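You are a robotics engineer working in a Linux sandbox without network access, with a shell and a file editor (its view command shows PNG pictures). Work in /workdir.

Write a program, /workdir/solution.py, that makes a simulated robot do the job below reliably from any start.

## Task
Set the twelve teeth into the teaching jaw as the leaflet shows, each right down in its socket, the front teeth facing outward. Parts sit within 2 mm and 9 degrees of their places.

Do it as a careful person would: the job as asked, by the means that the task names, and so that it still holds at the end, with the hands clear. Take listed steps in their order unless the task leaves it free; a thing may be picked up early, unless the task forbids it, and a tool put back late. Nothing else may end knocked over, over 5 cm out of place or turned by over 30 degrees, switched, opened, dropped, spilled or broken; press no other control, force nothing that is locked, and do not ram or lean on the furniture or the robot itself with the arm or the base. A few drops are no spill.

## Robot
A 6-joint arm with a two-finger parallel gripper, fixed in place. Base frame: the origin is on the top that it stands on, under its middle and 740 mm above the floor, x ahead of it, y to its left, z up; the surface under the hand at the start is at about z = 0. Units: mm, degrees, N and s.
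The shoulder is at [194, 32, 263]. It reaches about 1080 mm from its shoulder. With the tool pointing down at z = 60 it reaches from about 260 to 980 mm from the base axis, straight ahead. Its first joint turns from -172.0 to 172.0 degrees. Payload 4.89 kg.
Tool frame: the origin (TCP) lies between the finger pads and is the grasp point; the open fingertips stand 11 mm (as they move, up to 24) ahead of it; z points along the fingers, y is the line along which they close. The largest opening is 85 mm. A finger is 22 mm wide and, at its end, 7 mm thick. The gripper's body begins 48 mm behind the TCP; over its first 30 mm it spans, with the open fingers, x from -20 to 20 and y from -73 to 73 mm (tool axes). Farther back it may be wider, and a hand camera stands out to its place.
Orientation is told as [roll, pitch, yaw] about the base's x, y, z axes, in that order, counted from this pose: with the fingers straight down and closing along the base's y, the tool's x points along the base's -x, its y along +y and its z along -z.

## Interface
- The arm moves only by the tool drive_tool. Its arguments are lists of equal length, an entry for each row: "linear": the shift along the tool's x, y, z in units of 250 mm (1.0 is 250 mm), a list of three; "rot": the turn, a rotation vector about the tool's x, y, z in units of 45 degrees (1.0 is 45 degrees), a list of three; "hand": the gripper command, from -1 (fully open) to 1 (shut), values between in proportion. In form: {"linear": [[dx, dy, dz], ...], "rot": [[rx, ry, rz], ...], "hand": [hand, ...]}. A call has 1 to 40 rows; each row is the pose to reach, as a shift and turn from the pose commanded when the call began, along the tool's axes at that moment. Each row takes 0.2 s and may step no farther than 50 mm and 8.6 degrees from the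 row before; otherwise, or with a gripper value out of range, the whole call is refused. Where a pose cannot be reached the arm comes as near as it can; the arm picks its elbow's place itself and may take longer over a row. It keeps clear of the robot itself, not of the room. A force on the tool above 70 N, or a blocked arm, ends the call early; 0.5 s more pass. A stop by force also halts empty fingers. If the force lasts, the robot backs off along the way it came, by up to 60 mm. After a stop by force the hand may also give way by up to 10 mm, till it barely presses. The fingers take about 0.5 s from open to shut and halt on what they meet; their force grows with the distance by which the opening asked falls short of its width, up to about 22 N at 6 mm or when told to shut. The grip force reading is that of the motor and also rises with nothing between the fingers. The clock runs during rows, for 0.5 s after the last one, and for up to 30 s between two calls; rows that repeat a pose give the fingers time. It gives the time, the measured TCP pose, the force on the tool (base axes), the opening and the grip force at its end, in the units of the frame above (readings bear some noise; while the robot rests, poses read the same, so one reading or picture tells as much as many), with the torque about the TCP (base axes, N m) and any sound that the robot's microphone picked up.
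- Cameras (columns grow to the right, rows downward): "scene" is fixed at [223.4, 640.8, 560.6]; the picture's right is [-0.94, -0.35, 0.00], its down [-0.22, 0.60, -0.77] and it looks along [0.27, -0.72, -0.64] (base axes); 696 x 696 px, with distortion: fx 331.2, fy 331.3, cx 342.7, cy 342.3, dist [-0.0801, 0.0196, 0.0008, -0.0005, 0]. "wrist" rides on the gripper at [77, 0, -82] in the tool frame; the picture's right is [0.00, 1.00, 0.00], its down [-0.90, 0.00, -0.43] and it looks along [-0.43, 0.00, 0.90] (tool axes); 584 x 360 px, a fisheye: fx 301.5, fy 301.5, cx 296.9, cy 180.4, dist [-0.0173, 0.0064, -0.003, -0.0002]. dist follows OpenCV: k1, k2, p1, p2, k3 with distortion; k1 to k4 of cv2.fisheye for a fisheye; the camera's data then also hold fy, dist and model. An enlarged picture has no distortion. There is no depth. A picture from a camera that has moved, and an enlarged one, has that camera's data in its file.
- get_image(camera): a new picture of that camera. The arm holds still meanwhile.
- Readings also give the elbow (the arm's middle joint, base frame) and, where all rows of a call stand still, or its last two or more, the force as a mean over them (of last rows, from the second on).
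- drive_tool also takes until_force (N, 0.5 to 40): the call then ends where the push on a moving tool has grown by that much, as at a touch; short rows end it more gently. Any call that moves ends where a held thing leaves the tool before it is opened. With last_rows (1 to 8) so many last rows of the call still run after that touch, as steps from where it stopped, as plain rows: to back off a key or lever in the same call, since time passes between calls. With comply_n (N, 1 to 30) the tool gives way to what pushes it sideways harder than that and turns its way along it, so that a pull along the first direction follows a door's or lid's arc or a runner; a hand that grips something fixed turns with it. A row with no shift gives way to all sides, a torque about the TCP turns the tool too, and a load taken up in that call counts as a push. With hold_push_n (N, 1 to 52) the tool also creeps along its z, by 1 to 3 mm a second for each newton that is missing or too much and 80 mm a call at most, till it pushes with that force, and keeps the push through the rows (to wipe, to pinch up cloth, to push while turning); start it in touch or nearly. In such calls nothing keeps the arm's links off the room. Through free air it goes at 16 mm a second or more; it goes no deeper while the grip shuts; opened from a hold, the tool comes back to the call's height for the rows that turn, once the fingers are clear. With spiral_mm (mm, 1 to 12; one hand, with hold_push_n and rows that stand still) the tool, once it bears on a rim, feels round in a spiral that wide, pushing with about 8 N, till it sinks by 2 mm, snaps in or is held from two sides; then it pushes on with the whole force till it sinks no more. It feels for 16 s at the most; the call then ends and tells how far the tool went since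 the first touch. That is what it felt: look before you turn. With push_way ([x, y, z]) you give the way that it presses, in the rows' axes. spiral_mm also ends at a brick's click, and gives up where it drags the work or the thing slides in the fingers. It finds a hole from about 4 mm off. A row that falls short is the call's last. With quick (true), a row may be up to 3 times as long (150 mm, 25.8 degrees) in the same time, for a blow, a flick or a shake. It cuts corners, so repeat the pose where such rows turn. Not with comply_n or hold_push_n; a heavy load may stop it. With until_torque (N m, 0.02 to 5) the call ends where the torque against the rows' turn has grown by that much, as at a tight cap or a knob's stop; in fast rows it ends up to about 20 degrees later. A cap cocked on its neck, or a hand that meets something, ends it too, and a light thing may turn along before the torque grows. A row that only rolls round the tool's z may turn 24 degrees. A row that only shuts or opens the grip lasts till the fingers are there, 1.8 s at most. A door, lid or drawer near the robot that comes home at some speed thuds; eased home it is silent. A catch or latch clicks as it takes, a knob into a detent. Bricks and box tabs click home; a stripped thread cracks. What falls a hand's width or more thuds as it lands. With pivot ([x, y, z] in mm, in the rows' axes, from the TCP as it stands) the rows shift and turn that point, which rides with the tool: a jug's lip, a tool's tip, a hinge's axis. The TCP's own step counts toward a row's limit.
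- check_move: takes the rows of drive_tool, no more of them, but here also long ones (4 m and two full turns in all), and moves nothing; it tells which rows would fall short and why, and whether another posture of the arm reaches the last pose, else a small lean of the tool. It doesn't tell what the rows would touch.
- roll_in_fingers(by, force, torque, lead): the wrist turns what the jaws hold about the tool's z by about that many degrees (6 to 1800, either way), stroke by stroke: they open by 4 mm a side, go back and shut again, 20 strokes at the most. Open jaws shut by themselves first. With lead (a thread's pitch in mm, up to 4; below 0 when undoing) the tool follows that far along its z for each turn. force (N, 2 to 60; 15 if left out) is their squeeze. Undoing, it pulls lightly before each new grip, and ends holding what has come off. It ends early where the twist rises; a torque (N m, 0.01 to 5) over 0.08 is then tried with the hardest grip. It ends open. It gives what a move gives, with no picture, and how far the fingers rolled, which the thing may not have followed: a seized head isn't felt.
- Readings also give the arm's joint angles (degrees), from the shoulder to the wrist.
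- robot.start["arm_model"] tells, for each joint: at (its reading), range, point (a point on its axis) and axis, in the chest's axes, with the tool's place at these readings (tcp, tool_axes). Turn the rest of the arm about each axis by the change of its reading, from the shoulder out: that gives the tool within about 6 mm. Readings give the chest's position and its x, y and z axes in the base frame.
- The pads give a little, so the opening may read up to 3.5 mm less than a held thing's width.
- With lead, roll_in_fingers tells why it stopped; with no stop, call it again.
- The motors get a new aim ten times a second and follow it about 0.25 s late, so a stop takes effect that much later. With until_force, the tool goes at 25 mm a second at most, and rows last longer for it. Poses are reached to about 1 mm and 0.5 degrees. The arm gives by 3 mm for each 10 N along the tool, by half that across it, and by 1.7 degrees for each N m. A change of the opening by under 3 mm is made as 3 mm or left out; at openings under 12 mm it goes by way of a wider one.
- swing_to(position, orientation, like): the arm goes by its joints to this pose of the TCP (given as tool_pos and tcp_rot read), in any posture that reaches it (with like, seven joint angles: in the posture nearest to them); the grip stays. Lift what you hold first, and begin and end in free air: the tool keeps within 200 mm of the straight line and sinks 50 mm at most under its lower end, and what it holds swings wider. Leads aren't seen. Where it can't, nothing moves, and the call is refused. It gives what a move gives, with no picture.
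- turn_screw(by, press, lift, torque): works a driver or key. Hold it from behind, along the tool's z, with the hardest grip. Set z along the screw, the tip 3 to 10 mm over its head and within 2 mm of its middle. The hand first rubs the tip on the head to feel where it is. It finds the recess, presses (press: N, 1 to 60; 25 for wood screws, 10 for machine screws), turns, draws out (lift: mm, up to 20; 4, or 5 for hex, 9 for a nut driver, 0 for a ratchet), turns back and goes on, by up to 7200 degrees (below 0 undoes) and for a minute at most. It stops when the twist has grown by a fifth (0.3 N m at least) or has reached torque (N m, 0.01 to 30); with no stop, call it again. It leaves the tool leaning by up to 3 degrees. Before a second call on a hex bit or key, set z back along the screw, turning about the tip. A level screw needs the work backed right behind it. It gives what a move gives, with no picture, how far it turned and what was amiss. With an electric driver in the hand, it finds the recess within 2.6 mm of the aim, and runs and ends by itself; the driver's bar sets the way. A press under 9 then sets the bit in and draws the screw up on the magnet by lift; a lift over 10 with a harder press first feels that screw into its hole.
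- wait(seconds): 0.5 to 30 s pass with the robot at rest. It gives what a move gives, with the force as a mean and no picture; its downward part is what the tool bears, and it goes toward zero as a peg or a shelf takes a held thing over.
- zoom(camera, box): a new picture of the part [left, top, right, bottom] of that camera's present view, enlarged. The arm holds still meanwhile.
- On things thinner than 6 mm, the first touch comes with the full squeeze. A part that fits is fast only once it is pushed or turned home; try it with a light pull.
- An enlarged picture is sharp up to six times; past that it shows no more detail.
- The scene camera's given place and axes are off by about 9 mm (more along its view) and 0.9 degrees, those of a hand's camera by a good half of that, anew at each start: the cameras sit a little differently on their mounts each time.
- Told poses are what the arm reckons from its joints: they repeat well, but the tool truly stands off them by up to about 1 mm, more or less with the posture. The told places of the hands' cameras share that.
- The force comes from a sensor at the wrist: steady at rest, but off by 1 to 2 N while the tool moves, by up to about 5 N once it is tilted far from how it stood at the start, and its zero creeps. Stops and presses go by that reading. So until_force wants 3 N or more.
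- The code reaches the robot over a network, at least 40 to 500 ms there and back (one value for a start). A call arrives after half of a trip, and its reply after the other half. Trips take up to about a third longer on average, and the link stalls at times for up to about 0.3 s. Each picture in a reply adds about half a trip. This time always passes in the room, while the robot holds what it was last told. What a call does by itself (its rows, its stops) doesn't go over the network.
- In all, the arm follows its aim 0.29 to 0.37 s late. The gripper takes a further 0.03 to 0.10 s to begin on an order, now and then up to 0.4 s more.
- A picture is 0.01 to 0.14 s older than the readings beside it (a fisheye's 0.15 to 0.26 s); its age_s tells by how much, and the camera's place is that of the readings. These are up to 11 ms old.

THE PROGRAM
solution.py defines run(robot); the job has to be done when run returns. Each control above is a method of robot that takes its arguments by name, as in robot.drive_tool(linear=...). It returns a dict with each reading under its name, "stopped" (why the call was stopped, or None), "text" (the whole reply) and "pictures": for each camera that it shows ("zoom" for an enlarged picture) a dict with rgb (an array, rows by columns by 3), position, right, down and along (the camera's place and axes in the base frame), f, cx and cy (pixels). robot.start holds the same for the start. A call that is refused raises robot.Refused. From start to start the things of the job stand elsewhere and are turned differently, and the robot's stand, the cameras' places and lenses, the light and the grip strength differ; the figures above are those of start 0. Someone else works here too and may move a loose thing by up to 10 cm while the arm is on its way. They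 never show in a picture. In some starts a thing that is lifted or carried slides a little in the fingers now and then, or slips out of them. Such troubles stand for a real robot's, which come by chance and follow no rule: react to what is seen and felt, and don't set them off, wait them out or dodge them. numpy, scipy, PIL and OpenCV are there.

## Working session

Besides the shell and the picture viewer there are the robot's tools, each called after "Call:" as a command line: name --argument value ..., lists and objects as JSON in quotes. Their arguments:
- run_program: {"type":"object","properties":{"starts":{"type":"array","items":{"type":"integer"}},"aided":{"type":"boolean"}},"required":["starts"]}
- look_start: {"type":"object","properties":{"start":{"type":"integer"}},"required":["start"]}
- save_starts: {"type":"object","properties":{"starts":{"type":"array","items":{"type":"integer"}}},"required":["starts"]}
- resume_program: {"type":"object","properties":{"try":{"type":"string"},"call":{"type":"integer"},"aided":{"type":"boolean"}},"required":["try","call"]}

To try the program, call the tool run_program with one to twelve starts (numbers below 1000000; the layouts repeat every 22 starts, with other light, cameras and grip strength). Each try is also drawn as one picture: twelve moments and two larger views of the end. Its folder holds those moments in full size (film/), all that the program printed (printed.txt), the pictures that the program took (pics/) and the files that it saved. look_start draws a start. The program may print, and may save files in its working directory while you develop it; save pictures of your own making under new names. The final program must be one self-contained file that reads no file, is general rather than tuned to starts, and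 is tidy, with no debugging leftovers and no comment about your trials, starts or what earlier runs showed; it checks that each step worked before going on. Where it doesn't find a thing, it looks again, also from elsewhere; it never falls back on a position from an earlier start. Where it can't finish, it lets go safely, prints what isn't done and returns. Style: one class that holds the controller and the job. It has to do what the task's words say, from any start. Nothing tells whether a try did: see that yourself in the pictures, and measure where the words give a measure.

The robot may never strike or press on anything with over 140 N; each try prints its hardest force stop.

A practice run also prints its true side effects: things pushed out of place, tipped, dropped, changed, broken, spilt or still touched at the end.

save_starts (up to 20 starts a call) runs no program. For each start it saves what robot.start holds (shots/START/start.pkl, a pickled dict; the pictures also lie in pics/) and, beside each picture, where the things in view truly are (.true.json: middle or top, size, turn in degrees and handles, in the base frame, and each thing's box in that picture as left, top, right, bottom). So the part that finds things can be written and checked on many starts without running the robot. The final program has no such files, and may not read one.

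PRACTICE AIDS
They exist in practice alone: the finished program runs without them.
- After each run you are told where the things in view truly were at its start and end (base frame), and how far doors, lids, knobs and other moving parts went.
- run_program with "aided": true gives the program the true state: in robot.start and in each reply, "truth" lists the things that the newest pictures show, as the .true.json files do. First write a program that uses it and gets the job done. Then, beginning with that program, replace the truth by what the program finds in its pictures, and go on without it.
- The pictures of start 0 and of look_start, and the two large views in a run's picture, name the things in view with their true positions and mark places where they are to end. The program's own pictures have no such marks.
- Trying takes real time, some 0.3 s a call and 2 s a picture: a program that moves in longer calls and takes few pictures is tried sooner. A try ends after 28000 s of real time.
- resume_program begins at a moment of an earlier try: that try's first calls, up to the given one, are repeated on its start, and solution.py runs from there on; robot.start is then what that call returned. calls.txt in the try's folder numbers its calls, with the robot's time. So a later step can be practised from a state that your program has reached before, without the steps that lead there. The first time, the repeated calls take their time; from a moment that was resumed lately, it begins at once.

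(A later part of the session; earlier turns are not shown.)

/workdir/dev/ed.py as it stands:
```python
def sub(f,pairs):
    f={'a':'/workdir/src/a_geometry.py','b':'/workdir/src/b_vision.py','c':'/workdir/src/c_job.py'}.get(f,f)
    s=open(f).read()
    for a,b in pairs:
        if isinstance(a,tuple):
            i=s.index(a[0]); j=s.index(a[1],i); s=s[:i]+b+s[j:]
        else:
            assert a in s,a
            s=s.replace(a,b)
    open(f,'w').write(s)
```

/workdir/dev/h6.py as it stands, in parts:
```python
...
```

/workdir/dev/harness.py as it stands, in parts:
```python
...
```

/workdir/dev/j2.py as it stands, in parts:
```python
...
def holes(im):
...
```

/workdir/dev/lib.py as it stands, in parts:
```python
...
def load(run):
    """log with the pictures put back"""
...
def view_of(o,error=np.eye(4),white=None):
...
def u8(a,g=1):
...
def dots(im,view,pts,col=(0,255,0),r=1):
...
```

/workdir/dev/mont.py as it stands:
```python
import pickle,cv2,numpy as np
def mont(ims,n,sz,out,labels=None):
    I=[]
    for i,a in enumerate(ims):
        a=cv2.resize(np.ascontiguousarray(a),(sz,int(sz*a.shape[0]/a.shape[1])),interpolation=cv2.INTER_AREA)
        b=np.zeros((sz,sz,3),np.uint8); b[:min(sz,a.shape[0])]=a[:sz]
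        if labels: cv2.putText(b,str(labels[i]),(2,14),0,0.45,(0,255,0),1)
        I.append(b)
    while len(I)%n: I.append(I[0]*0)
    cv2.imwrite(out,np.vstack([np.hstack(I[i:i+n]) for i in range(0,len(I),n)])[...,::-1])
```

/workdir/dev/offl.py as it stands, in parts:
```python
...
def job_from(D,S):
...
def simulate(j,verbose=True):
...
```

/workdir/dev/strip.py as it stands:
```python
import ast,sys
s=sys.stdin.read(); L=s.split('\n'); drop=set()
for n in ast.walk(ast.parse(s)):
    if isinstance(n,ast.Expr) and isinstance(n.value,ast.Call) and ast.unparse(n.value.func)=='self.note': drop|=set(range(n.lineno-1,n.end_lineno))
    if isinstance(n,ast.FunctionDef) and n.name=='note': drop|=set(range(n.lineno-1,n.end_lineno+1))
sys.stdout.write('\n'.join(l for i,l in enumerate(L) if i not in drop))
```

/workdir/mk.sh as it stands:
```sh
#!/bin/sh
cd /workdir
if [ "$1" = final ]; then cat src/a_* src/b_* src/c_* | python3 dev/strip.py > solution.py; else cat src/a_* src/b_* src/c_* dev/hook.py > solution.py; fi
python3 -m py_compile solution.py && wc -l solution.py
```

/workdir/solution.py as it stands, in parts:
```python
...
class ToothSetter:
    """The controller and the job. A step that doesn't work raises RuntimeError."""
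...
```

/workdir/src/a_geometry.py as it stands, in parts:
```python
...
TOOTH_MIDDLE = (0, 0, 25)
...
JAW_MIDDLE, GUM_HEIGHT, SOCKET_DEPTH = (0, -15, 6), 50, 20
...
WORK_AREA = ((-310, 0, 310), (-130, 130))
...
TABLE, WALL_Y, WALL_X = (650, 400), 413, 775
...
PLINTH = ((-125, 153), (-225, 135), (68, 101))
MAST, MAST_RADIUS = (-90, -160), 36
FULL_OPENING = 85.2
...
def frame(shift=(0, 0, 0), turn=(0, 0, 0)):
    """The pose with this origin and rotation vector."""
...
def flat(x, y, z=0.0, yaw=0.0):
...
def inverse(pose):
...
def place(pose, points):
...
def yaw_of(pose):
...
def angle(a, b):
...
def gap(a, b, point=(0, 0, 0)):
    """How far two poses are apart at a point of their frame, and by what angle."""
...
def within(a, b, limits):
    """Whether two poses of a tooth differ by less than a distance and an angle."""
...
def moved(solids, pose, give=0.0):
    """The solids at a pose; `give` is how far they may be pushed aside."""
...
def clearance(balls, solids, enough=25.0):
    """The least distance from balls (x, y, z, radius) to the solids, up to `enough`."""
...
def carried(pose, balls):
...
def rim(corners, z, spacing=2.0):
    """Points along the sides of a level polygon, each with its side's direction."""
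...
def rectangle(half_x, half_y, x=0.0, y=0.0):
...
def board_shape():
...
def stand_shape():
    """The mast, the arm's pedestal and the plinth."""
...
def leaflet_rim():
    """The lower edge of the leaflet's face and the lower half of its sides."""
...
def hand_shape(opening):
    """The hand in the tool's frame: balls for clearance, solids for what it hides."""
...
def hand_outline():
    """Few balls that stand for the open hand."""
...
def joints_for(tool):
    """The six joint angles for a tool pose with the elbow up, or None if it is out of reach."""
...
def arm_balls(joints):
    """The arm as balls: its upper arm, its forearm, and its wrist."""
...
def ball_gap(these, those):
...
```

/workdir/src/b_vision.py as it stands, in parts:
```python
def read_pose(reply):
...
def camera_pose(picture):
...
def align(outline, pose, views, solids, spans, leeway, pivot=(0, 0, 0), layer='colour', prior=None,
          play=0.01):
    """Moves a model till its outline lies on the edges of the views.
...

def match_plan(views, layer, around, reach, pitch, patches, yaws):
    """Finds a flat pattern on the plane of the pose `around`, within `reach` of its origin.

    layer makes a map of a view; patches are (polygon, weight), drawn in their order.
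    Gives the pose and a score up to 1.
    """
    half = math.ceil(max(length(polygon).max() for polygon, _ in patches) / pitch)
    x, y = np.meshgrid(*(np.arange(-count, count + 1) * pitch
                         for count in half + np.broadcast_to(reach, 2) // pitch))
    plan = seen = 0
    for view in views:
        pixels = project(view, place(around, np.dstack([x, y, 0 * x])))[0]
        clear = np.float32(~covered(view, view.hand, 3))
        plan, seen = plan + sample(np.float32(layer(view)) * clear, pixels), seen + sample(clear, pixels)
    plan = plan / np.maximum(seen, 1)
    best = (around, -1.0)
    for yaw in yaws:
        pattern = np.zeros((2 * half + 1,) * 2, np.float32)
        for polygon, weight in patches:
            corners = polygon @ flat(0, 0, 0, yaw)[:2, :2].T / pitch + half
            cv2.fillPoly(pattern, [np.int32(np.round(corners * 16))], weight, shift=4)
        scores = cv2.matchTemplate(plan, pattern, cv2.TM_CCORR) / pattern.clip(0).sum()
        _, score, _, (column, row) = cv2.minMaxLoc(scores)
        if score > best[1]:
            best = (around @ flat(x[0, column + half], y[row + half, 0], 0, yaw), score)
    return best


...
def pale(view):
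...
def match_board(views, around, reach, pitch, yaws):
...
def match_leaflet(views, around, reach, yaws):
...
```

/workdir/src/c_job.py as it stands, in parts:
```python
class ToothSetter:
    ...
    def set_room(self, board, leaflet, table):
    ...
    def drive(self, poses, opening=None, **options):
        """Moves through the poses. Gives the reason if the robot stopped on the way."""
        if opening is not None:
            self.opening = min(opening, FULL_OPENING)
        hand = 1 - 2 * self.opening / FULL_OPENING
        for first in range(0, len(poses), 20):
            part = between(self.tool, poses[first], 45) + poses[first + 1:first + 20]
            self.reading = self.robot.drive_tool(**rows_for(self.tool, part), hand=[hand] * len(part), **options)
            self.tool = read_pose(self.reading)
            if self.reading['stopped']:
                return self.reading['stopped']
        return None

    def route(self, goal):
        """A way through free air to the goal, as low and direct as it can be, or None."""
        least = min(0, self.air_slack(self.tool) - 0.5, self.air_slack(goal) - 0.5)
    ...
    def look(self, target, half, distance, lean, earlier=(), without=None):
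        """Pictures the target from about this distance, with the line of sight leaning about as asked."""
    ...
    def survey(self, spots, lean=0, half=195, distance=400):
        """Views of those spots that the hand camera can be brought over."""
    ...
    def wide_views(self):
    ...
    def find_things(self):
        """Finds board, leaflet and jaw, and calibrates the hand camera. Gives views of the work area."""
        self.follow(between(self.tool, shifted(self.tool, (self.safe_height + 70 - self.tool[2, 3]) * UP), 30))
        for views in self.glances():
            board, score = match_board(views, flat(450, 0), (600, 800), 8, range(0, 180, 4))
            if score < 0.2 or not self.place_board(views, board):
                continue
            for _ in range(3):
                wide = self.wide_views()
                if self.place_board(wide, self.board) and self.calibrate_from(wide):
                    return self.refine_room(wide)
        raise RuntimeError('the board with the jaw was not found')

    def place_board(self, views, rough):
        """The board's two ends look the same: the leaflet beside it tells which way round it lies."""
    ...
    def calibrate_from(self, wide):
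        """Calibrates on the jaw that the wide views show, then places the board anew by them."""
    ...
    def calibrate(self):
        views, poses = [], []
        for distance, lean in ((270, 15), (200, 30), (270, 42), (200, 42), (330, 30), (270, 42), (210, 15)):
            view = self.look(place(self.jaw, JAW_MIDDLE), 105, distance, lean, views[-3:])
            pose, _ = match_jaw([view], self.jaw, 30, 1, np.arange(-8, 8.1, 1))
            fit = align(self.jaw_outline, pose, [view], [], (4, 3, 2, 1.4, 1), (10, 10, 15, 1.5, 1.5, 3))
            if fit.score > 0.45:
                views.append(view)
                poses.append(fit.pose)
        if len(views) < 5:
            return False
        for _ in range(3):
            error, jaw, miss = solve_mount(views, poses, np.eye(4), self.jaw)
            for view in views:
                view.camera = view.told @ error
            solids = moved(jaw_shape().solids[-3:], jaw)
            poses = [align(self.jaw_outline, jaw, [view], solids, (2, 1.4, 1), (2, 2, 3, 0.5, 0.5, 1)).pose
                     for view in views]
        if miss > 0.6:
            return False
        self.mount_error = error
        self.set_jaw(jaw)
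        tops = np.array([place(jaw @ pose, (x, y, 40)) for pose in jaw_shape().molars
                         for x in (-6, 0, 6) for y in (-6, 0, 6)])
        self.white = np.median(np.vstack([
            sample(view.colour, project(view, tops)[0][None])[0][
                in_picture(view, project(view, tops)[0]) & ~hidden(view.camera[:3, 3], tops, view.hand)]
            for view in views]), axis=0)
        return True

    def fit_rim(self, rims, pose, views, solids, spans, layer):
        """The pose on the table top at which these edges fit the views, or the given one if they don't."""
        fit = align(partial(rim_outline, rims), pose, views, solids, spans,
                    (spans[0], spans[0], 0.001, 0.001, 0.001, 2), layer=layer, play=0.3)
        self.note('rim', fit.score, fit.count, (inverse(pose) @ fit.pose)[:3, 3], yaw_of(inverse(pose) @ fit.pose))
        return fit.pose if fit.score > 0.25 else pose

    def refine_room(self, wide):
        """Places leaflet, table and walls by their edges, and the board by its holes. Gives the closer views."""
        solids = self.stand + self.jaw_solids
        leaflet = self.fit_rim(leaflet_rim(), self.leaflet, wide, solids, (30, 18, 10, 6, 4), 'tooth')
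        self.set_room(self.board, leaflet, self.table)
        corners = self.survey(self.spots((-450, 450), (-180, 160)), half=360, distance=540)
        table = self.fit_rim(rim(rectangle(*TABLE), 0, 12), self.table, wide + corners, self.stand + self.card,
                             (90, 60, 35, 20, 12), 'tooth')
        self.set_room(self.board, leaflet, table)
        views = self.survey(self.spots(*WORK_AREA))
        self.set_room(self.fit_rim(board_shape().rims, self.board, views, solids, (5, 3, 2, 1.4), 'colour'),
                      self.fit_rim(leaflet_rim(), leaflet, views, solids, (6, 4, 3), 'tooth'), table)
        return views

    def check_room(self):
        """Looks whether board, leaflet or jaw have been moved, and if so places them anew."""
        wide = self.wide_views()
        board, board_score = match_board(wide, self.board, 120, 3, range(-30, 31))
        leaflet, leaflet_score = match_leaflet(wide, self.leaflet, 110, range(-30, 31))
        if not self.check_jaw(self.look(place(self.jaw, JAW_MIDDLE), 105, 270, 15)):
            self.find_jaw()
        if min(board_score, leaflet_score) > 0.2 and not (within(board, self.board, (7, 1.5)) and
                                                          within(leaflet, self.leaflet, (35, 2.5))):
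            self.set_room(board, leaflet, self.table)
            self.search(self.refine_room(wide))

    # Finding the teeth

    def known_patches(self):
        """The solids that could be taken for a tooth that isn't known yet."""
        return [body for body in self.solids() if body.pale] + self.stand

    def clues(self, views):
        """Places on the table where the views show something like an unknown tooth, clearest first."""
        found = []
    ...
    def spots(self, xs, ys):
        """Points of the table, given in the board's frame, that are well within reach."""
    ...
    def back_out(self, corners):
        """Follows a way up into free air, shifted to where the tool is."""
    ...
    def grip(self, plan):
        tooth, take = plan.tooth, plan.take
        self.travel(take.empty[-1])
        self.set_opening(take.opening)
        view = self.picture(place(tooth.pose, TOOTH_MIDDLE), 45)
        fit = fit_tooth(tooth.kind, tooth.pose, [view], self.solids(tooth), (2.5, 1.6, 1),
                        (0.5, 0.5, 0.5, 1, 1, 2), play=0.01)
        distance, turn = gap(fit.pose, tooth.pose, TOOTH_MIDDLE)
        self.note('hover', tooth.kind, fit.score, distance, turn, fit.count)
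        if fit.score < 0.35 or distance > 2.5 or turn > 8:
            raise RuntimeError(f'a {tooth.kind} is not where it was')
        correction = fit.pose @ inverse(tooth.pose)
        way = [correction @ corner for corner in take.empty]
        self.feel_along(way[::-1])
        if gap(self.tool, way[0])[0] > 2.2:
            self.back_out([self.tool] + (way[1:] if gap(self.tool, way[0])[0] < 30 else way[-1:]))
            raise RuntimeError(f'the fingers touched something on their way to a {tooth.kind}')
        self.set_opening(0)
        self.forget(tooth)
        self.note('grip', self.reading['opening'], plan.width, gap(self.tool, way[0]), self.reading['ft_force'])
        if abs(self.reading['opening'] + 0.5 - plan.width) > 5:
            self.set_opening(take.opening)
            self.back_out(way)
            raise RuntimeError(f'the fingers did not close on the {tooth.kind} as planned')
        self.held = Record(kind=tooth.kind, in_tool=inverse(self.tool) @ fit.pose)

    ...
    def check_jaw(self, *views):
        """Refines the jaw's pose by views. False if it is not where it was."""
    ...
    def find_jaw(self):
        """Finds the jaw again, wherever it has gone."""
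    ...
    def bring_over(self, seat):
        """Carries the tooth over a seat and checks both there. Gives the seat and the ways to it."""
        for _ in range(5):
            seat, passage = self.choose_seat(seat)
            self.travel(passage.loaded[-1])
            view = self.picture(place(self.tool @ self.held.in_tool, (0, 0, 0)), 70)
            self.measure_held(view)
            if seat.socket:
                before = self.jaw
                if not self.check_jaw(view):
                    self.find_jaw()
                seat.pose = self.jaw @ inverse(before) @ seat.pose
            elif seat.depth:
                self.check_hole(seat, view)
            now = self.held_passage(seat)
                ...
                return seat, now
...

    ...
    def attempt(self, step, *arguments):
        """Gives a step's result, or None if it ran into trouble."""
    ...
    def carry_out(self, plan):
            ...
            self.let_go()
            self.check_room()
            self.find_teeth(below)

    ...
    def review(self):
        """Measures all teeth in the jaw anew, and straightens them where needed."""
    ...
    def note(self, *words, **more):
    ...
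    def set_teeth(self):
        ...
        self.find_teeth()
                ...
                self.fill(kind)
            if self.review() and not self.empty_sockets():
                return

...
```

```bash
cd /workdir && python3 dev/h6.py 028_start119 155 159; python3 dev/h6.py 027_start63 45 45;  python3 dev/h6.py 025_start45 157 157; python3 - <<'E'
exec(open('/workdir/dev/lib.py').read())
# least own-body clearances at poses that were reached, and at those that were refused
S=stand_shape()
def parts(q):
    J=joints_for(q)
    if J is None: return None
    c,f,w=arm_balls(J); hand=carried(q,hand_outline())
    return [ball_gap(hand,c),ball_gap(w,c),ball_gap(hand,f),clearance(f,S[:1],99),clearance(w,S[:1],99),clearance(c,S[:1],99),clearance(w,S[1:],99),clearance(hand,S,99),J[2]]
R=[]
for d in sorted(glob.glob('/workdir/runs/02[2-8]*')):
    try: D=pickle.load(open(d+'/log.pkl','rb'))
    except Exception: continue
    for i,(n,k,o) in enumerate(D['log']):
        if n=='drive_tool':
            if 'out of reach' in o['text']: print(d[-12:],i,np.round(parts(read_pose(o))))
            elif not o['stopped']:
                for l,r in list(zip(k['linear'],k['rot']))[::-3]:
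                    p=parts(T@frame(np.array(l)*250,np.array(r)*45))
                    if p: R.append(p)
        if n in('drive_tool','start'): T=read_pose(o)
R=np.array(R); print('hand-upper wrist-upper hand-fore fore-mast wrist-mast upper-mast wrist-stand hand-stand elbow')
print(np.sort(R,0)[[0,3,10,30,100]].round(), R[:,-1].max())
E
```

```text
155 [ 267. -102.  118.] [ -85.  -16.  156.  113.   75. -153.] j5 self 30 112 upper [99, 99, 99, 99] furn [70, 90, 99, 99, 99, 99, 99, 99, 99, 99] low 4 hand [99, 86, 59, 66, 99, 82, 94, 99, 99, 99]
157 [ 268. -103.   84.] [ -85.   -6.  159.  126.   75. -152.] j2 self 12 112 upper [99, 99, 99, 99] furn [71, 61, 89, 99, 99, 99, 99, 99, 99, 99] low -31 hand [99, 87, 39, 35, 99, 47, 59, 99, 99, 99]
158 [ 268. -103.   84.] [ -85.   -6.  159.  126.   75. -152.] j2 self 12 112 upper [99, 99, 99, 99] furn [71, 60, 89, 99, 99, 99, 99, 99, 99, 99] low -31 hand [99, 87, 39, 35, 99, 47, 59, 99, 99, 99]
159 [ 267. -103.  119.] [ -85.  -17.  156.  113.   75. -152.] j5 self 30 112 upper [99, 99, 99, 99] furn [71, 91, 99, 99, 99, 99, 99, 99, 99, 99] low 4 hand [99, 87, 61, 67, 99, 82, 94, 99, 99, 99]
45 [ 173. -430.  318.] [-106.  -15.  128.  121.   67.  111.] j33 self 189 119 upper [99, 99, 99, 99] furn [19, 99, 99, 99, 99, 99, 99, 47, 99, 99] low 213 hand [99, 99, 99, 99, 99, 99, 99, 99, 99, 99]
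157 [  90. -402.  170.] [-107.   -0.  135.  135.   87.   91.] j26 self 154 99 upper [99, 99, 99, 99] furn [17, 99, 99, 99, 99, 99, 99, 99, 99, 99] low 68 hand [99, 99, 99, 99, 99, 99, 99, 99, 99, 99]
s/022_start6 28 [157. 149. 108.  20.  22.  99.  99.  99. 138.]
/025_start45 157 [214. 163. 106.  17.  36.  99.  99.  99. 135.]
/025_start45 158 [214. 164. 106.  17.  36.  99.  99.  99. 135.]
/026_start10 49 [278. 161.  34.  19.  20.  99.  99.  99. 136.]
/026_start10 50 [278. 161.  34.  19.  20.  99.  99.  99. 136.]
/026_start10 51 [278. 161.  34.  19.  20.  99.  99.  99. 136.]
/027_start63 45 [248. 198. 126.  19.  23.  99.  99.  99. 128.]
028_start119 157 [ 52.  21. 119.  81.  71.  99.  61.  39. 159.]
028_start119 158 [ 52.  21. 119.  81.  71.  99.  61.  39. 159.]
hand-upper wrist-upper hand-fore fore-mast wrist-mast upper-mast wrist-stand hand-stand elbow
[[ 12.   7.   7.  -3.  16.   9.  27. -16.  12.]
 [ 13.   9.   8.  -1.  16.  12.  36. -16.  13.]
 [ 15.  10.  10.   5.  18.  12.  38.  -6.  15.]
 [ 28.  15.  11.  17.  19.  23.  42.   0.  18.]
 [ 49.  23.  18.  20.  22.  40.  53.   7.  22.]] 159.790927202647
```

```bash
cd /workdir && cat dev/offl.py | head -40; cat dev/mont.py; cat > dev/leaf.py <<'E'
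exec(open('/workdir/dev/offl.py').read().split("if __name__")[0])
def wides(D):
    """pairs of wide views over the board"""
    S=D['state']; out=[]; last=None
    for i,(n,k,o) in enumerate(D['log']):
        if n!='zoom': last=o; continue
        if k['camera']!='wrist': continue
        c=camera_pose(o['pictures']['zoom'])
        if c[2,3]>400 and k['box'][2]-k['box'][0]>250 and angle(S['board'][:3,3]-c[:3,3],c[:3,2])<6:
            v=view_of(o,S['error'],S['white']); v.hand=moved(hand_shape(round(last['opening'])).solids,read_pose(last)); v.call=i; out.append(v)
    return [(a,b) for a,b in zip(out,out[1:]) if b.call-a.call<6]
def true_leaflet(D,call):
    best=None
    for i,(n,k,o) in enumerate(D['log']):
        for t in o.get('truth') or []:
            if 'leaflet' in t['name'] and (best is None or i<=call): best=t
    return flat(*best['centre'][:2],0,best['yaw'])@flat(0,-96.5)
if __name__=='__main__':
    D=load(sys.argv[1]); ims=[];lab=[]
    for W in wides(D):
        T=true_leaflet(D,W[0].call); L,s=match_leaflet(W,T,110,range(-30,31)); e=inverse(T)@L; print(W[0].call,s,e[:2,3],yaw_of(e))
        for v in W:
            im=u8(v.colour,.75); dots(im,v,place(L,leaflet_rim()[:,:3])); ims+= [im,u8(pale(v))]; lab+=[v.call]*2
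    mont(ims[:8],4,400,'m1.png',lab[:8])
E
python3 dev/leaf.py 028_start114
```

```text
exec(open('/workdir/dev/lib.py').read())
def job_from(D,S):
    r=Record(start=D['log'][0][2]); j=ToothSetter(r); j.set_room(S['board'],S['leaflet'],S.get('table',S['board'])); j.set_jaw(S['jaw']); j.safe_height=S['board'][2,3]+TRAVEL_HEIGHT
    j.white=S['white']; j.mount_error=S['error']; j.tool=S['tool']
    for t in S['teeth']:
        T=Record(kind=t['kind'],straightened=0); so=[s for s in jaw_shape().sockets if gap(j.jaw@s.pose,t['pose'])[0]<3]
        j.set_tooth(T,t['pose']); j.teeth.append(T)
    return j
def simulate(j,verbose=True):
    ok=True
    for kind in TEETH:
        for _ in range(14):
            if not j.socket_seats(kind): break
            t=time.time(); p=j.next_move(kind)
            if p is None: print(kind,'NO PLAN %.1fs'%(time.time()-t),[(place(inverse(j.board),place(x.pose,TOOTH_MIDDLE)).round(),x.pose[2,:3]) for x in j.teeth if x.kind==kind and not x.socket]); ok=False; break
            g=inverse(p.tooth.pose)@p.take.empty[0]
            if verbose or p.cost>45 or time.time()-t>3: print(p.tooth.kind,'socket' if p.seat.socket else p.seat.depth,'cost %.0f w %.1f open %.1f tilts %.0f %.0f'%(p.cost,p.width,p.take.opening,tilt_of(p.take.empty[0]),tilt_of(p.seat.pose@g)),'y',g[:3,1],'tip',place(g,(0,0,fingertip(p.width))),'%.1fs'%(time.time()-t))
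            j.set_tooth(p.tooth,shifted(p.seat.pose,-p.seat.short*UP))
    return ok
if __name__=='__main__':
    for run in sys.argv[1:]:
        D=load(run); print('==',run); simulate(job_from(D,D['scenes'][0] if D.get('scenes') else D['state']),len(sys.argv)==2)
import pickle,cv2,numpy as np
def mont(ims,n,sz,out,labels=None):
    I=[]
    for i,a in enumerate(ims):
        a=cv2.resize(np.ascontiguousarray(a),(sz,int(sz*a.shape[0]/a.shape[1])),interpolation=cv2.INTER_AREA)
        b=np.zeros((sz,sz,3),np.uint8); b[:min(sz,a.shape[0])]=a[:sz]
        if labels: cv2.putText(b,str(labels[i]),(2,14),0,0.45,(0,255,0),1)
        I.append(b)
    while len(I)%n: I.append(I[0]*0)
    cv2.imwrite(out,np.vstack([np.hstack(I[i:i+n]) for i in range(0,len(I),n)])[...,::-1])
4 0.5691086053848267 [-6.  6.] -1.0
222 0.4203020930290222 [86.  6.] -1.9999999999999984
324 0.7939457893371582 [2. 4.] -6.571150476721194e-16
393 0.8567255139350891 [-0.  4.] -6.571150476721194e-16
```

View /workdir/m1.png

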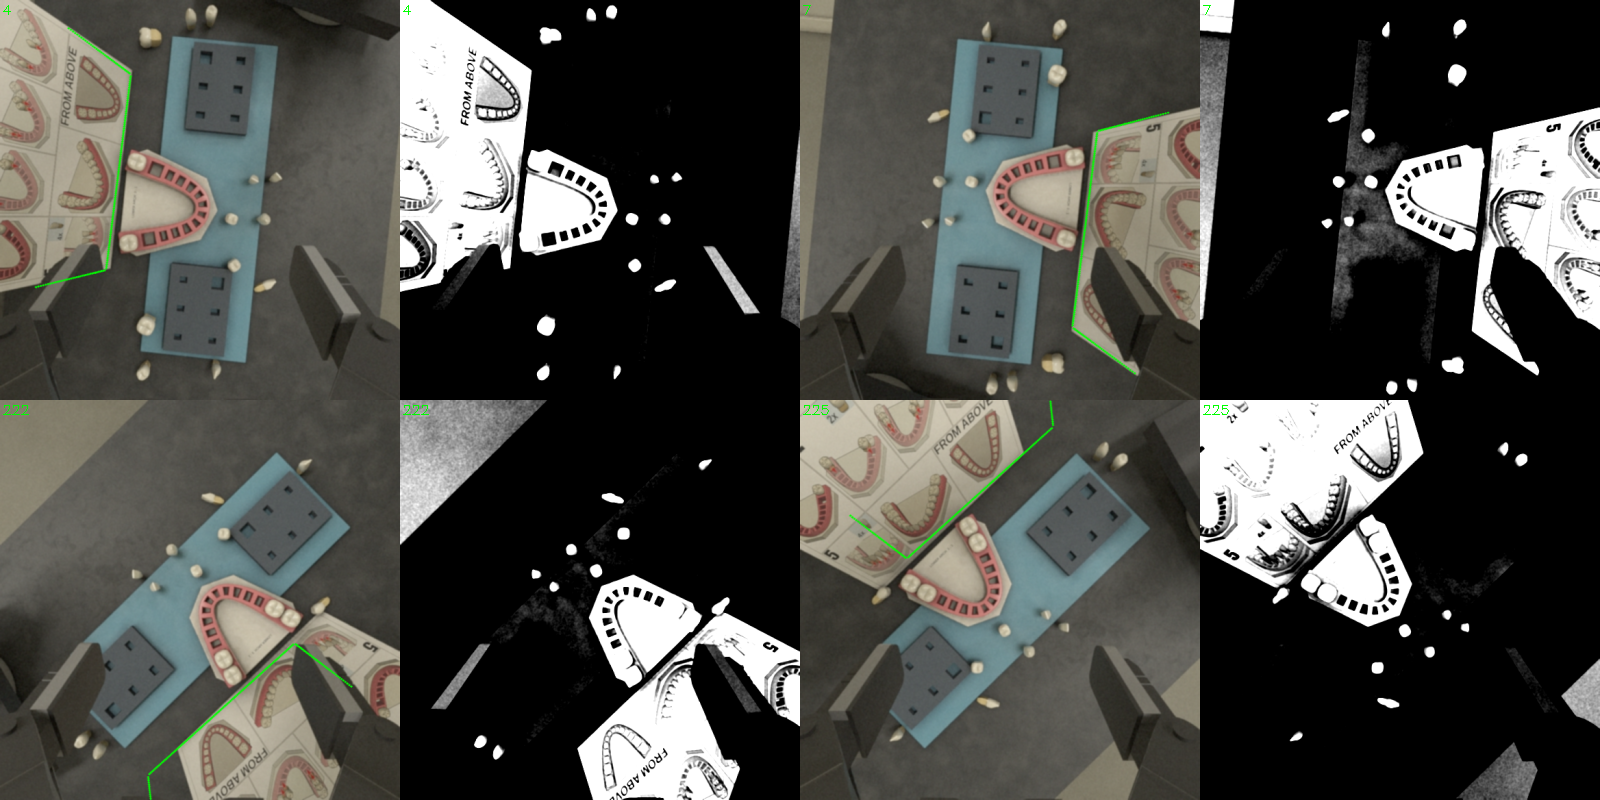

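```bash
cd /workdir && cat > dev/leaf2.py <<'E'
exec(open('/workdir/dev/leaf.py').read().split("\nif __name__")[0])
def fit_leaflet(views, rough, solids):
    return max((align(partial(rim_outline, leaflet_rim()), rough @ flat(aside, 0), views, solids, (30, 18, 10, 6, 4),
                      (30, 30, 0.001, 0.001, 0.001, 2), layer='tooth', play=0.3) for aside in range(-150, 151, 30)), key=lambda fit: fit.score)
for d in sorted(glob.glob('/workdir/runs/02[4578]*')):
    D=load(d.split('/')[-1])
    if not D['scenes']: continue
    j=job_from(D,D['scenes'][0])
    for W in wides(D):
        T=true_leaflet(D,W[0].call); L,s=match_leaflet(W,T,110,range(-30,31)); e=inverse(T)@L
        t=time.time(); f=fit_leaflet(W,L,j.stand+j.jaw_solids); g=inverse(T)@f.pose
        B,bs=match_board(W,j.board,120,3,range(-30,31))
        print(d[-12:],W[0].call,'%.2f'%s,e[:2,3],'%.0f'%yaw_of(e),'| %.2f'%f.score,g[:2,3].round(1),'%.1f'%yaw_of(g),'| board %.2f'%bs,np.round(gap(B,j.board),1))
E
python3 dev/leaf2.py
```

```text
/024_start24 4 0.83 [6. 4.] 0 | 0.78 [0.7 2.3] -0.1 | board 0.70 [3. 0.]
/024_start27 5 0.92 [-2.  2.] -0 | 0.77 [-0.7  1.1] 0.2 | board 0.60 [0. 0.]
/024_start28 4 0.65 [-12.   4.] -1 | 0.79 [0.5 1.9] -0.3 | board 0.67 [0. 0.]
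/025_start44 4 0.86 [-4.  2.] 0 | 0.79 [0.4 1.1] 0.5 | board 0.62 [0. 0.]
/025_start45 5 0.74 [-32.   2.] -0 | 0.79 [2.  0.9] 0.3 | board 0.59 [0. 0.]
/025_start51 4 0.83 [0. 4.] -0 | 0.78 [0.1 2. ] 0.0 | board 0.71 [0. 0.]
/025_start52 4 0.85 [-2.  4.] -0 | 0.84 [-0.1  1.7] 0.2 | board 0.64 [0. 0.]
/025_start58 4 0.90 [0. 2.] -0 | 0.84 [0.8 1.1] 0.1 | board 0.69 [3. 0.]
/027_start45 5 0.73 [-30.   2.] -0 | 0.78 [2.1 0.8] 0.3 | board 0.59 [3. 0.]
/027_start47 4 0.91 [0. 4.] 0 | 0.83 [-0.5  1.8] 0.3 | board 0.62 [0. 0.]
/027_start54 4 0.93 [0. 2.] -0 | 0.95 [-1.4  1.1] 0.4 | board 0.63 [0. 0.]
/027_start62 4 0.90 [-0.  4.] -0 | 0.85 [1.4 3.1] 0.1 | board 0.61 [4.2 0. ]
/027_start63 4 0.91 [0. 4.] 0 | 0.83 [-1.5  2.7] -0.1 | board 0.64 [0. 0.]
028_start114 4 0.57 [-6.  6.] -1 | 0.70 [-1.1  1.3] -0.1 | board 0.72 [4.2 0. ]
028_start114 222 0.42 [86.  6.] -2 | 0.73 [-1.   1.5] -0.3 | board 0.73 [4.2 0. ]
028_start114 324 0.79 [2. 4.] -0 | 0.82 [-0.7  1.4] 0.1 | board 0.75 [4.2 0. ]
028_start114 393 0.86 [-0.  4.] -0 | 0.81 [-1.   1.6] 0.0 | board 0.75 [4.2 0. ]
028_start119 4 0.90 [-4.  2.] -0 | 0.87 [0.3 1.5] 0.4 | board 0.59 [0. 0.]
028_start119 162 0.89 [-4.  2.] -0 | 0.85 [0.  1.7] 0.5 | board 0.59 [3. 0.]
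028_start121 4 0.83 [0. 4.] 0 | 0.79 [-0.9  2. ] -0.2 | board 0.67 [3. 0.]
028_start123 4 0.89 [-2.  2.] -0 | 0.79 [0.  0.6] 0.0 | board 0.64 [3. 0.]
028_start123 245 0.92 [0. 2.] -0 | 0.80 [-0.3  0.5] -0.0 | board 0.65 [0. 0.]
028_start125 5 0.86 [0. 4.] -0 | 0.81 [0.4 3.1] -0.4 | board 0.68 [0. 0.]
028_start126 4 0.93 [4. 4.] -0 | 0.83 [2.4 2.8] -0.1 | board 0.66 [0. 0.]
028_start130 4 0.94 [0. 2.] 0 | 0.82 [-1.1  0.9] -0.1 | board 0.66 [0. 0.]
028_start130 299 0.92 [0. 2.] 0 | 0.78 [-0.9  1.2] -0.1 | board 0.68 [0. 0.]
028_start131 4 0.89 [2. 2.] -0 | 0.87 [-1.3  0.5] -0.6 | board 0.70 [0. 0.]
```

```bash
cd /workdir && python3 - <<'E'
exec(open('dev/ed.py').read())
sub('a',[("MAST, MAST_RADIUS = (-90, -160), 36","MAST, MAST_RADIUS = (-90, -160), 43")])
sub('b',[("def match_plan(", '''def fit_rim(rims, guesses, views, solids, spans, layer='tooth'):
    """The pose on the table top at which these edges fit the views best, or the first guess if they don't."""
    fit = max((align(partial(rim_outline, rims), guess, views, solids, spans,
                     (spans[0], spans[0], 0.001, 0.001, 0.001, 2), layer=layer, play=0.3) for guess in guesses),
              key=lambda fit: fit.score)
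    return fit.pose if fit.score > 0.25 else guesses[0]


def fit_leaflet(views, solids, *guesses):
    """The leaflet's pose. Its lower edge says little of where it ends, so each guess is tried shifted along it."""
    starts = [guess @ flat(aside, 0) for guess in guesses for aside in sorted(range(-150, 151, 30), key=abs)]
    return fit_rim(leaflet_rim(), starts, views, solids, (30, 18, 10, 6, 4))


def match_plan(''')])
sub('c',[
(("    def fit_rim(self","    # Finding the teeth"),'''    def refine_room(self, wide):
        """Places leaflet, table and walls by their edges, and the board by its holes. Gives the closer views."""
        solids = self.stand + self.jaw_solids
        leaflet = fit_leaflet(wide, solids, self.leaflet)
        self.set_room(self.board, leaflet, self.table)
        corners = self.survey(self.spots((-450, 450), (-180, 160)), half=360, distance=540)
        table = fit_rim(rim(rectangle(*TABLE), 0, 12), [self.table], wide + corners, self.stand + self.card,
                        (90, 60, 35, 20, 12))
        self.set_room(self.board, leaflet, table)
        views = self.survey(self.spots(*WORK_AREA))
        self.set_room(fit_rim(board_shape().rims, [self.board], views, solids, (5, 3, 2, 1.4), 'colour'),
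                      fit_rim(leaflet_rim(), [leaflet], views, solids, (6, 4, 3)), table)
        self.note('room')
        return views

    def check_room(self):
        """Looks whether board, leaflet or jaw have been moved, and if so places them anew."""
        wide = self.wide_views()
        board, score = match_board(wide, self.board, 120, 3, range(-30, 31))
        rough, _ = match_leaflet(wide, self.leaflet, 110, range(-30, 31))
        leaflet = fit_leaflet(wide, self.stand + self.jaw_solids, self.leaflet, rough)
        if score > 0.2 and not (within(board, self.board, (7, 1.5)) and within(leaflet, self.leaflet, (7, 1.5))):
            self.set_room(board, leaflet, self.table)
            self.refine_room(wide)
        if not self.check_jaw(self.look(place(self.jaw, JAW_MIDDLE), 105, 270, 15)):
            self.find_jaw()

'''),
("""                return self.reading['stopped']
        return None
""","""                return self.reading['stopped']
            if gap(self.tool, part[-1])[0] > 20:
                return 'it fell short'
        return None
"""),
("""                wide = self.wide_views()
                if self.place_board(wide, self.board) and self.calibrate_from(wide):
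""","""                wide = self.attempt(self.wide_views)
                if wide and self.place_board(wide, self.board) and self.calibrate_from(wide):
"""),
("""            view = self.look(place(self.jaw, JAW_MIDDLE), 105, distance, lean, views[-3:])
""","""            view = self.attempt(self.look, place(self.jaw, JAW_MIDDLE), 105, distance, lean, views[-3:])
            if not view:
                continue
"""),
("""            self.back_out([self.tool] + (way[1:] if gap(self.tool, way[0])[0] < 30 else way[-1:]))
""","""            self.back_out([self.tool] + [corner for corner in way if corner[2, 3] > self.tool[2, 3] + 3])
"""),
("""        if seat.socket:
            self.check_jaw(*views)
""","""        if seat.socket and not self.check_jaw(*views):
            raise RuntimeError('the jaw is not where it was')
"""),
("            self.check_room()\n","            self.attempt(self.check_room)\n"),
("if self.review() and not","if self.attempt(self.review) and not"),
])
E
./mk.sh; grep -h ' jaw ' runs/02[4578]*/notes.txt | awk '{print $3}' | sort -n | head -5; (python3 dev/offl.py 028_start125 028_start130 028_start131 028_start123 027_start45 027_start63 > /tmp/o1 &  python3 dev/offl.py 027_start47 027_start54 027_start62 025_start52 028_start126 028_start114 024_start28 > /tmp/o2; wait; cat /tmp/o1 /tmp/o2 | cut -c1-70)
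```

```text
1833 solution.py
0.45
0.52
0.53
0.55
0.56
== 028_start125
molar 16 cost 52 w 32.3 open 45.3 tilts 10 10 y [-1.  0.  0.] tip [-0.
== 028_start130
molar 16 cost 80 w 32.3 open 45.3 tilts 51 30 y [-1.  0. -0.] tip [ 0.
premolar socket cost 43 w 24.5 open 37.5 tilts 10 10 y [-0.5  -0.87  0
canine 0 cost 90 w 19.8 open 32.8 tilts 23 60 y [ 1. -0. -0.] tip [-0.
== 028_start131
molar 0 cost 80 w 30.4 open 43.4 tilts 10 9 y [-0.  1. -0.] tip [ 9.5 
molar 0 cost 120 w 30.4 open 43.4 tilts 9 11 y [-0. -1.  0.] tip [-8.2
== 028_start123
premolar 0 cost 105 w 23.2 open 36.2 tilts 12 29 y [-0.  1.  0.] tip [
premolar socket cost 51 w 23.2 open 36.2 tilts 61 20 y [-0.  1. -0.] t
incisor NO PLAN 0.3s [(array([-207.,  134.,    8.]), array([-0.52,  0.
== 027_start45
molar 0 cost 110 w 30.4 open 35.4 tilts 31 19 y [ 0.  1. -0.] tip [ 2.
premolar socket cost 46 w 23.2 open 36.2 tilts 30 30 y [0. 1. 0.] tip 
canine 11 cost 82 w 19.8 open 32.8 tilts 20 20 y [-1.  0.  0.] tip [ 0
== 027_start63
premolar socket cost 46 w 23.2 open 36.2 tilts 30 30 y [-0. -1. -0.] t
canine socket cost 73 w 22.2 open 35.2 tilts 20 20 y [-0.71 -0.71 -0. 
incisor 11 cost 100 w 17.1 open 30.1 tilts 45 40 y [-0. -1.  0.] tip [
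== 027_start47
molar 0 cost 156 w 42.7 open 55.7 tilts 48 51 y [-0. -0.  1.] tip [-6.
molar 16 cost 71 w 32.3 open 45.3 tilts 61 20 y [-1.  0. -0.] tip [-0.
premolar 0 cost 136 w 44.5 open 57.5 tilts 20 20 y [-0.16  0.    0.99]
premolar socket cost 52 w 23.2 open 36.2 tilts 61 20 y [-0. -1. -0.] t
canine 0 cost 125 w 21.1 open 34.1 tilts 11 8 y [-0.  1. -0.] tip [ 3.
canine 11 cost 74 w 21.1 open 34.1 tilts 62 20 y [0. 1. 0.] tip [-4.18
== 027_start54
molar 0 cost 124 w 32.3 open 45.3 tilts 9 9 y [-1.  0.  0.] tip [ 0.  
molar 16 cost 71 w 32.3 open 45.3 tilts 61 20 y [-1.  0.  0.] tip [ 0.
premolar socket cost 53 w 23.2 open 36.2 tilts 60 20 y [-0. -1. -0.] t
canine 0 cost 99 w 21.1 open 26.1 tilts 23 60 y [-0.  1.  0.] tip [-2.
incisor 11 cost 58 w 17.1 open 30.1 tilts 20 20 y [-0.  1. -0.] tip [ 
== 027_start62
molar 0 cost 72 w 30.4 open 43.4 tilts 19 60 y [ 0. -1.  0.] tip [ 7.8
premolar 0 cost 92 w 23.2 open 36.2 tilts 9 9 y [0. 1. 0.] tip [ 4.5  
premolar socket cost 51 w 23.2 open 36.2 tilts 61 20 y [0. 1. 0.] tip 
canine 0 cost 111 w 21.1 open 34.1 tilts 4 2 y [ 0. -1.  0.] tip [-4.4
canine 11 cost 74 w 21.1 open 34.1 tilts 62 20 y [ 0. -1. -0.] tip [ 4
incisor 11 cost 63 w 17.1 open 30.1 tilts 30 30 y [0. 1. 0.] tip [ 6.5
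== 025_start52
premolar 11 cost 100 w 23.2 open 31.2 tilts 20 60 y [ 0. -1.  0.] tip 
incisor 11 cost 82 w 17.6 open 30.6 tilts 30 30 y [-0.71 -0.71  0.  ] 
incisor socket cost 49 w 17.1 open 30.1 tilts 10 10 y [-0.  1.  0.] ti
== 028_start126
incisor 11 cost 97 w 17.1 open 30.1 tilts 55 30 y [ 0. -1. -0.] tip [ 
== 028_start114
molar 11 cost 79 w 32.3 open 45.3 tilts 22 60 y [ 1. -0.  0.] tip [-0.
premolar 16 cost 56 w 20.4 open 33.4 tilts 20 20 y [-1.  0.  0.] tip [
incisor 11 cost 96 w 17.1 open 30.1 tilts 55 30 y [-0. -1.  0.] tip [ 
== 024_start28
molar 0 cost 74 w 30.4 open 43.4 tilts 1 1 y [-0. -1.  0.] tip [-11.82
molar socket cost 58 w 30.4 open 43.4 tilts 39 40 y [ 0. -1. -0.] tip 
premolar NO PLAN 1.1s [(array([-346.,   32.,    9.]), array([ 0.99, -0
canine 11 cost 61 w 21.1 open 34.1 tilts 48 10 y [0. 1. 0.] tip [-5.24
incisor NO PLAN 0.7s [(array([-295.,  194.,    7.]), array([ 0.99, -0.
```

```bash
cd /workdir; python3 - <<'E'
exec(open('/workdir/dev/offl.py').read().split("if __name__")[0])
D=load('024_start28'); S=D['scenes'][0]; print('table' in S, S['board'][:2,3], yaw_of(S['board']))
for t in S['teeth']: print(t['kind'],place(t['pose'],TOOTH_MIDDLE).round(), t['pose'][2,:3])
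MAST_RADIUS=36
simulate(job_from(D,S),False)
E
python3 dev/sum.py 024_start28
```

```text
False [ 247.09 -568.84] -84.73009739291207
incisor [ 365. -544.   25.] [ 0. -0.  1.]
molar [ 378. -229.   15.] [0.98 0.   0.2 ]
canine [ 378. -834.   38.] [0. 0. 1.]
canine [ 359. -496.   17.] [-0.83  0.18  0.53]
incisor [ 413. -257.    7.] [ 0.99 -0.05  0.09]
premolar [ 247. -221.    8.] [ 0.99 -0.03  0.17]
premolar [ 389. -354.   25.] [-0.  0.  1.]
molar [ 460. -657.   15.] [ 0.98 -0.02  0.2 ]
incisor [ 140. -362.   37.] [0.01 0.   1.  ]
premolar [ 347. -745.   38.] [ 0. -0.  1.]
premolar [ 159. -712.   37.] [-0. -0.  1.]
incisor [   33. -1230.    -4.] [-0.91  0.41  0.08]
molar 0 cost 74 w 30.4 open 43.4 tilts 1 1 y [-0. -1.  0.] tip [-11.82  -0.    29.33] 1.6s
molar socket cost 58 w 30.4 open 43.4 tilts 39 40 y [ 0. -1. -0.] tip [-4.42  0.   29.25] 0.3s
premolar NO PLAN 1.1s [(array([-346.,   32.,    9.]), array([ 0.99, -0.03,  0.17]))]
canine socket cost 52 w 21.1 open 34.1 tilts 48 10 y [0. 1. 0.] tip [-4.4   0.12 23.8 ] 0.6s
incisor NO PLAN 0.7s [(array([-295.,  194.,    7.]), array([ 0.99, -0.05,  0.09])), (array([ 639., -274.,   -4.]), array([-0.91,  0.41,  0.08]))]
== 024_start28 calls 661 found 21 plans mT74 m58 m44 p10 p10 p10 pT125 p53 p56 c16 ch61 c18 i20 i20 i22 iT240 ih96 i22
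   237 jaw 0.94 102.00 (-0.32 1.23 0.00) -0.10
   304 nudge (235.09 -235.93 37.99) (240.47 -205.40 37.99) 30.00
   355 PRINT Trouble: the arm stopped on its way: stopped in row 6: the held thing left the tool; the commanded pose is now the measured one.
   515 check 0.88 (0.91 0.85) (2.39 0.10 1.12) (-1.08 7.90 -3.40)
   own: 12 seated, worst 0.7 mm 1.7 deg; truth worst 1.4 mm tilt 0 yaw 1 jaw z 49.9
```

```bash
cd /workdir && grep -n ' plan ' runs/028_start126/notes.txt | cut -c1-60; python3 dev/harness.py 028_start126 9 'j.set_jaw(j.jaw @ flat(55, -45, 0, 40)); j.fill("incisor"); j.review()'
```

```text
17:148 plan molar 11.71 socket 30.40 43.40 0.08
28:166 plan molar 11.77 socket 30.40 43.40 0.34
39:185 plan premolar 9.86 socket 23.20 36.20 0.19
50:204 plan premolar 9.83 socket 23.20 36.20 0.10
61:225 plan premolar 9.96 socket 23.20 36.20 0.59
72:244 plan premolar 9.91 socket 23.20 36.20 0.41
83:261 plan canine 15.74 socket 21.15 34.15 0.34
94:280 plan canine 15.77 socket 21.15 34.15 0.46
105:297 plan incisor 20.16 socket 17.10 30.10 0.13
116:315 plan incisor 21.14 socket 17.10 30.10 0.11
127:335 plan incisor 22.39 socket 17.10 30.10 0.05
138:353 plan incisor 96.75 11 17.10 30.10 54.67
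148:374 plan incisor 22.99 socket 17.10 30.10 0.48
1833 solution.py
```

Call:
resume_program --try "028_start126" --call 315 --aided true

```text
start 126: the program crashed; ended at 781 s after 0 calls; force stops 0; side effects: none; picture: runs/029_start126/film.png
truly, at the start (base frame, mm): teaching jaw middle [526.0, -104.0, 43.0], turned 178.0 degrees; model incisor middle [906.0, -219.0, 24.0], turned -15.0 degrees; model incisor middle [788.0, -248.0, 36.0], turned 84.0 degrees; model incisor middle [688.0, -23.0, 6.0], turned -112.0 degrees; model incisor middle [789.0, -45.0, 24.0], turned -112.0 degrees; model canine middle [506.0, -347.0, 27.0], turned 59.0 degrees; model canine middle [561.0, -264.0, 39.0], turned -132.0 degrees; model premolar middle [606.0, -295.0, 22.0], turned 16.0 degrees; model premolar middle [673.0, -245.0, 34.0], turned 99.0 degrees; model premolar middle [331.0, -319.0, 22.0], turned 62.0 degrees; model premolar middle [169.0, -336.0, 22.0], turned 73.0 degrees; model molar middle [856.0, -72.0, 34.0], turned -129.0 degrees; model molar middle [251.0, -303.0, 34.0], turned -100.0 degrees; tooth board middle [534.0, -178.0, 14.0], turned -176.0 degrees
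truly, at the end (base frame, mm): teaching jaw middle [526.0, -104.0, 43.0], turned 178.0 degrees; model incisor middle [906.0, -219.0, 24.0], turned -15.0 degrees; model incisor middle [537.0, -40.0, 54.0], turned 164.0 degrees; model incisor middle [688.0, -23.0, 6.0], turned -112.0 degrees; model incisor middle [789.0, -45.0, 24.0], turned -112.0 degrees; model canine middle [567.0, -67.0, 57.0], turned 119.0 degrees; model canine middle [487.0, -64.0, 57.0], turned -124.0 degrees; model premolar middle [584.0, -111.0, 52.0], turned -73.0 degrees; model premolar middle [576.0, -89.0, 52.0], turned 112.0 degrees; model premolar middle [476.0, -84.0, 52.0], turned 64.0 degrees; model premolar middle [467.0, -106.0, 52.0], turned 69.0 degrees; model molar middle [592.0, -139.0, 52.0], turned -76.0 degrees; model molar middle [457.0, -134.0, 52.0], turned -108.0 degrees; tooth board middle [534.0, -178.0, 14.0], turned -176.0 degrees; leaflet middle [556.0, -492.0, 133.0], turned -176.0 degrees
Traceback (most recent call last):
  File "solution.py", line 1819, in run
    p = Proxy(robot); job = ToothSetter(p); t0 = time.process_time(); notes = []; scenes = []
                            ~~~~~~~~~~~^^^
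  File "solution.py", line 896, in __init__
    self.lens = robot.start['pictures']['wrist']
                ~~~~~~~~~~~~~~~~~~~~~~~^^^^^^^^^
KeyError: 'wrist'
```

Call:
resume_program --try "028_start126" --call 314 --aided true

```text
start 126: the program crashed; ended at 781 s after 0 calls; force stops 0; side effects: none; picture: runs/030_start126/film.png
truly, at the start (base frame, mm): teaching jaw middle [526.0, -104.0, 43.0], turned 178.0 degrees; model incisor middle [906.0, -219.0, 24.0], turned -15.0 degrees; model incisor middle [788.0, -248.0, 36.0], turned 84.0 degrees; model incisor middle [688.0, -23.0, 6.0], turned -112.0 degrees; model incisor middle [789.0, -45.0, 24.0], turned -112.0 degrees; model canine middle [506.0, -347.0, 27.0], turned 59.0 degrees; model canine middle [561.0, -264.0, 39.0], turned -132.0 degrees; model premolar middle [606.0, -295.0, 22.0], turned 16.0 degrees; model premolar middle [673.0, -245.0, 34.0], turned 99.0 degrees; model premolar middle [331.0, -319.0, 22.0], turned 62.0 degrees; model premolar middle [169.0, -336.0, 22.0], turned 73.0 degrees; model molar middle [856.0, -72.0, 34.0], turned -129.0 degrees; model molar middle [251.0, -303.0, 34.0], turned -100.0 degrees; tooth board middle [534.0, -178.0, 14.0], turned -176.0 degrees
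truly, at the end (base frame, mm): teaching jaw middle [526.0, -104.0, 43.0], turned 178.0 degrees; model incisor middle [906.0, -219.0, 24.0], turned -15.0 degrees; model incisor middle [537.0, -40.0, 54.0], turned 164.0 degrees; model incisor middle [688.0, -23.0, 6.0], turned -112.0 degrees; model incisor middle [789.0, -45.0, 24.0], turned -112.0 degrees; model canine middle [567.0, -67.0, 57.0], turned 119.0 degrees; model canine middle [487.0, -64.0, 57.0], turned -124.0 degrees; model premolar middle [584.0, -111.0, 52.0], turned -73.0 degrees; model premolar middle [576.0, -89.0, 52.0], turned 112.0 degrees; model premolar middle [476.0, -84.0, 52.0], turned 64.0 degrees; model premolar middle [467.0, -106.0, 52.0], turned 69.0 degrees; model molar middle [592.0, -139.0, 52.0], turned -76.0 degrees; model molar middle [457.0, -134.0, 52.0], turned -108.0 degrees; tooth board middle [534.0, -178.0, 14.0], turned -176.0 degrees; leaflet middle [556.0, -492.0, 133.0], turned -176.0 degrees
Traceback (most recent call last):
  File "solution.py", line 1819, in run
    p = Proxy(robot); job = ToothSetter(p); t0 = time.process_time(); notes = []; scenes = []
                            ~~~~~~~~~~~^^^
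  File "solution.py", line 896, in __init__
    self.lens = robot.start['pictures']['wrist']
                ~~~~~~~~~~~~~~~~~~~~~~~^^^^^^^^^
KeyError: 'wrist'
```

```bash
cd /workdir && cut -c1-110 runs/030_start126/notes.txt | head -40
```

```text
cut: runs/030_start126/notes.txt: No such file or directory
```

```bash
cd /workdir && sed -n 310,320p runs/028_start126/calls.txt | cut -c1-90; python3 - <<'E'
import pickle
D=pickle.load(open('/workdir/runs/028_start126/log.pkl','rb'))
for i in range(308,318): print(i,D['log'][i][0],list(D['log'][i][2].get('pictures',{})))
s=open('/workdir/dev/harness.py').read()
s+='''
W={k:v for k,v in D['log'][0][2]['pictures']['wrist'].items() if k!='rgb'}; st={k:D['log'][0][2][k] for k in('tool_pos','tcp_rot','opening')}; st['pictures']={'wrist':W}
open('/workdir/solution.py','a').write("""
_init=ToothSetter.__init__
def _init2(j,r):
    r.start=pickle.loads(%r); r.start['pictures']['wrist']['rgb']=np.zeros(%r); _init(j,r); j.reading=r.wait(seconds=0.5); j.tool=read_pose(j.reading)
ToothSetter.__init__=_init2
"""%(pickle.dumps(st),D['log'][0][2]['pictures']['wrist']['rgb'].shape))
'''
open('/workdir/dev/harness.py','w').write(s)
E
python3 dev/harness.py 028_start126 9 'j.set_jaw(j.jaw @ flat(55, -45, 0, 40)); j.fill("incisor"); j.review()'
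```

```text
310 769.1 s drive_tool
311 771.5 s drive_tool
312 771.6 s zoom
313 776.8 s drive_tool
314 781.0 s drive_tool
315 781.2 s zoom
316 786.6 s drive_tool
317 791.4 s drive_tool
318 795.8 s drive_tool
319 797.5 s drive_tool
320 797.6 s zoom
308 zoom ['zoom']
309 drive_tool []
310 drive_tool []
311 drive_tool []
312 zoom ['zoom']
313 drive_tool []
314 drive_tool []
315 zoom ['zoom']
316 drive_tool []
317 drive_tool []
1833 solution.py
```

Call:
resume_program --try "028_start126" --call 314 --aided true

```text
start 126: the program ran to its end; ended at 1018 s after 95 calls; force stops 0; side effects: none; picture: runs/031_start126/film.png
truly, at the start (base frame, mm): teaching jaw middle [526.0, -104.0, 43.0], turned 178.0 degrees; model incisor middle [906.0, -219.0, 24.0], turned -15.0 degrees; model incisor middle [788.0, -248.0, 36.0], turned 84.0 degrees; model incisor middle [688.0, -23.0, 6.0], turned -112.0 degrees; model incisor middle [789.0, -45.0, 24.0], turned -112.0 degrees; model canine middle [506.0, -347.0, 27.0], turned 59.0 degrees; model canine middle [561.0, -264.0, 39.0], turned -132.0 degrees; model premolar middle [606.0, -295.0, 22.0], turned 16.0 degrees; model premolar middle [673.0, -245.0, 34.0], turned 99.0 degrees; model premolar middle [331.0, -319.0, 22.0], turned 62.0 degrees; model premolar middle [169.0, -336.0, 22.0], turned 73.0 degrees; model molar middle [856.0, -72.0, 34.0], turned -129.0 degrees; model molar middle [251.0, -303.0, 34.0], turned -100.0 degrees; tooth board middle [534.0, -178.0, 14.0], turned -176.0 degrees
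truly, at the end (base frame, mm): teaching jaw middle [526.0, -104.0, 43.0], turned 178.0 degrees; model incisor middle [501.0, -48.0, 54.0], turned -139.0 degrees; model incisor middle [537.0, -40.0, 54.0], turned 164.0 degrees; model incisor middle [554.0, -50.0, 54.0], turned 135.0 degrees; model incisor middle [518.0, -39.0, 54.0], turned -169.0 degrees; model canine middle [567.0, -67.0, 57.0], turned 120.0 degrees; model canine middle [487.0, -64.0, 57.0], turned -123.0 degrees; model premolar middle [584.0, -111.0, 52.0], turned -73.0 degrees; model premolar middle [576.0, -89.0, 52.0], turned 112.0 degrees; model premolar middle [476.0, -84.0, 52.0], turned 64.0 degrees; model premolar middle [467.0, -106.0, 52.0], turned 69.0 degrees; model molar middle [592.0, -139.0, 52.0], turned -76.0 degrees; model molar middle [457.0, -134.0, 52.0], turned -108.0 degrees; tooth board middle [534.0, -178.0, 14.0], turned -176.0 degrees
cpu 9 seated 12
```

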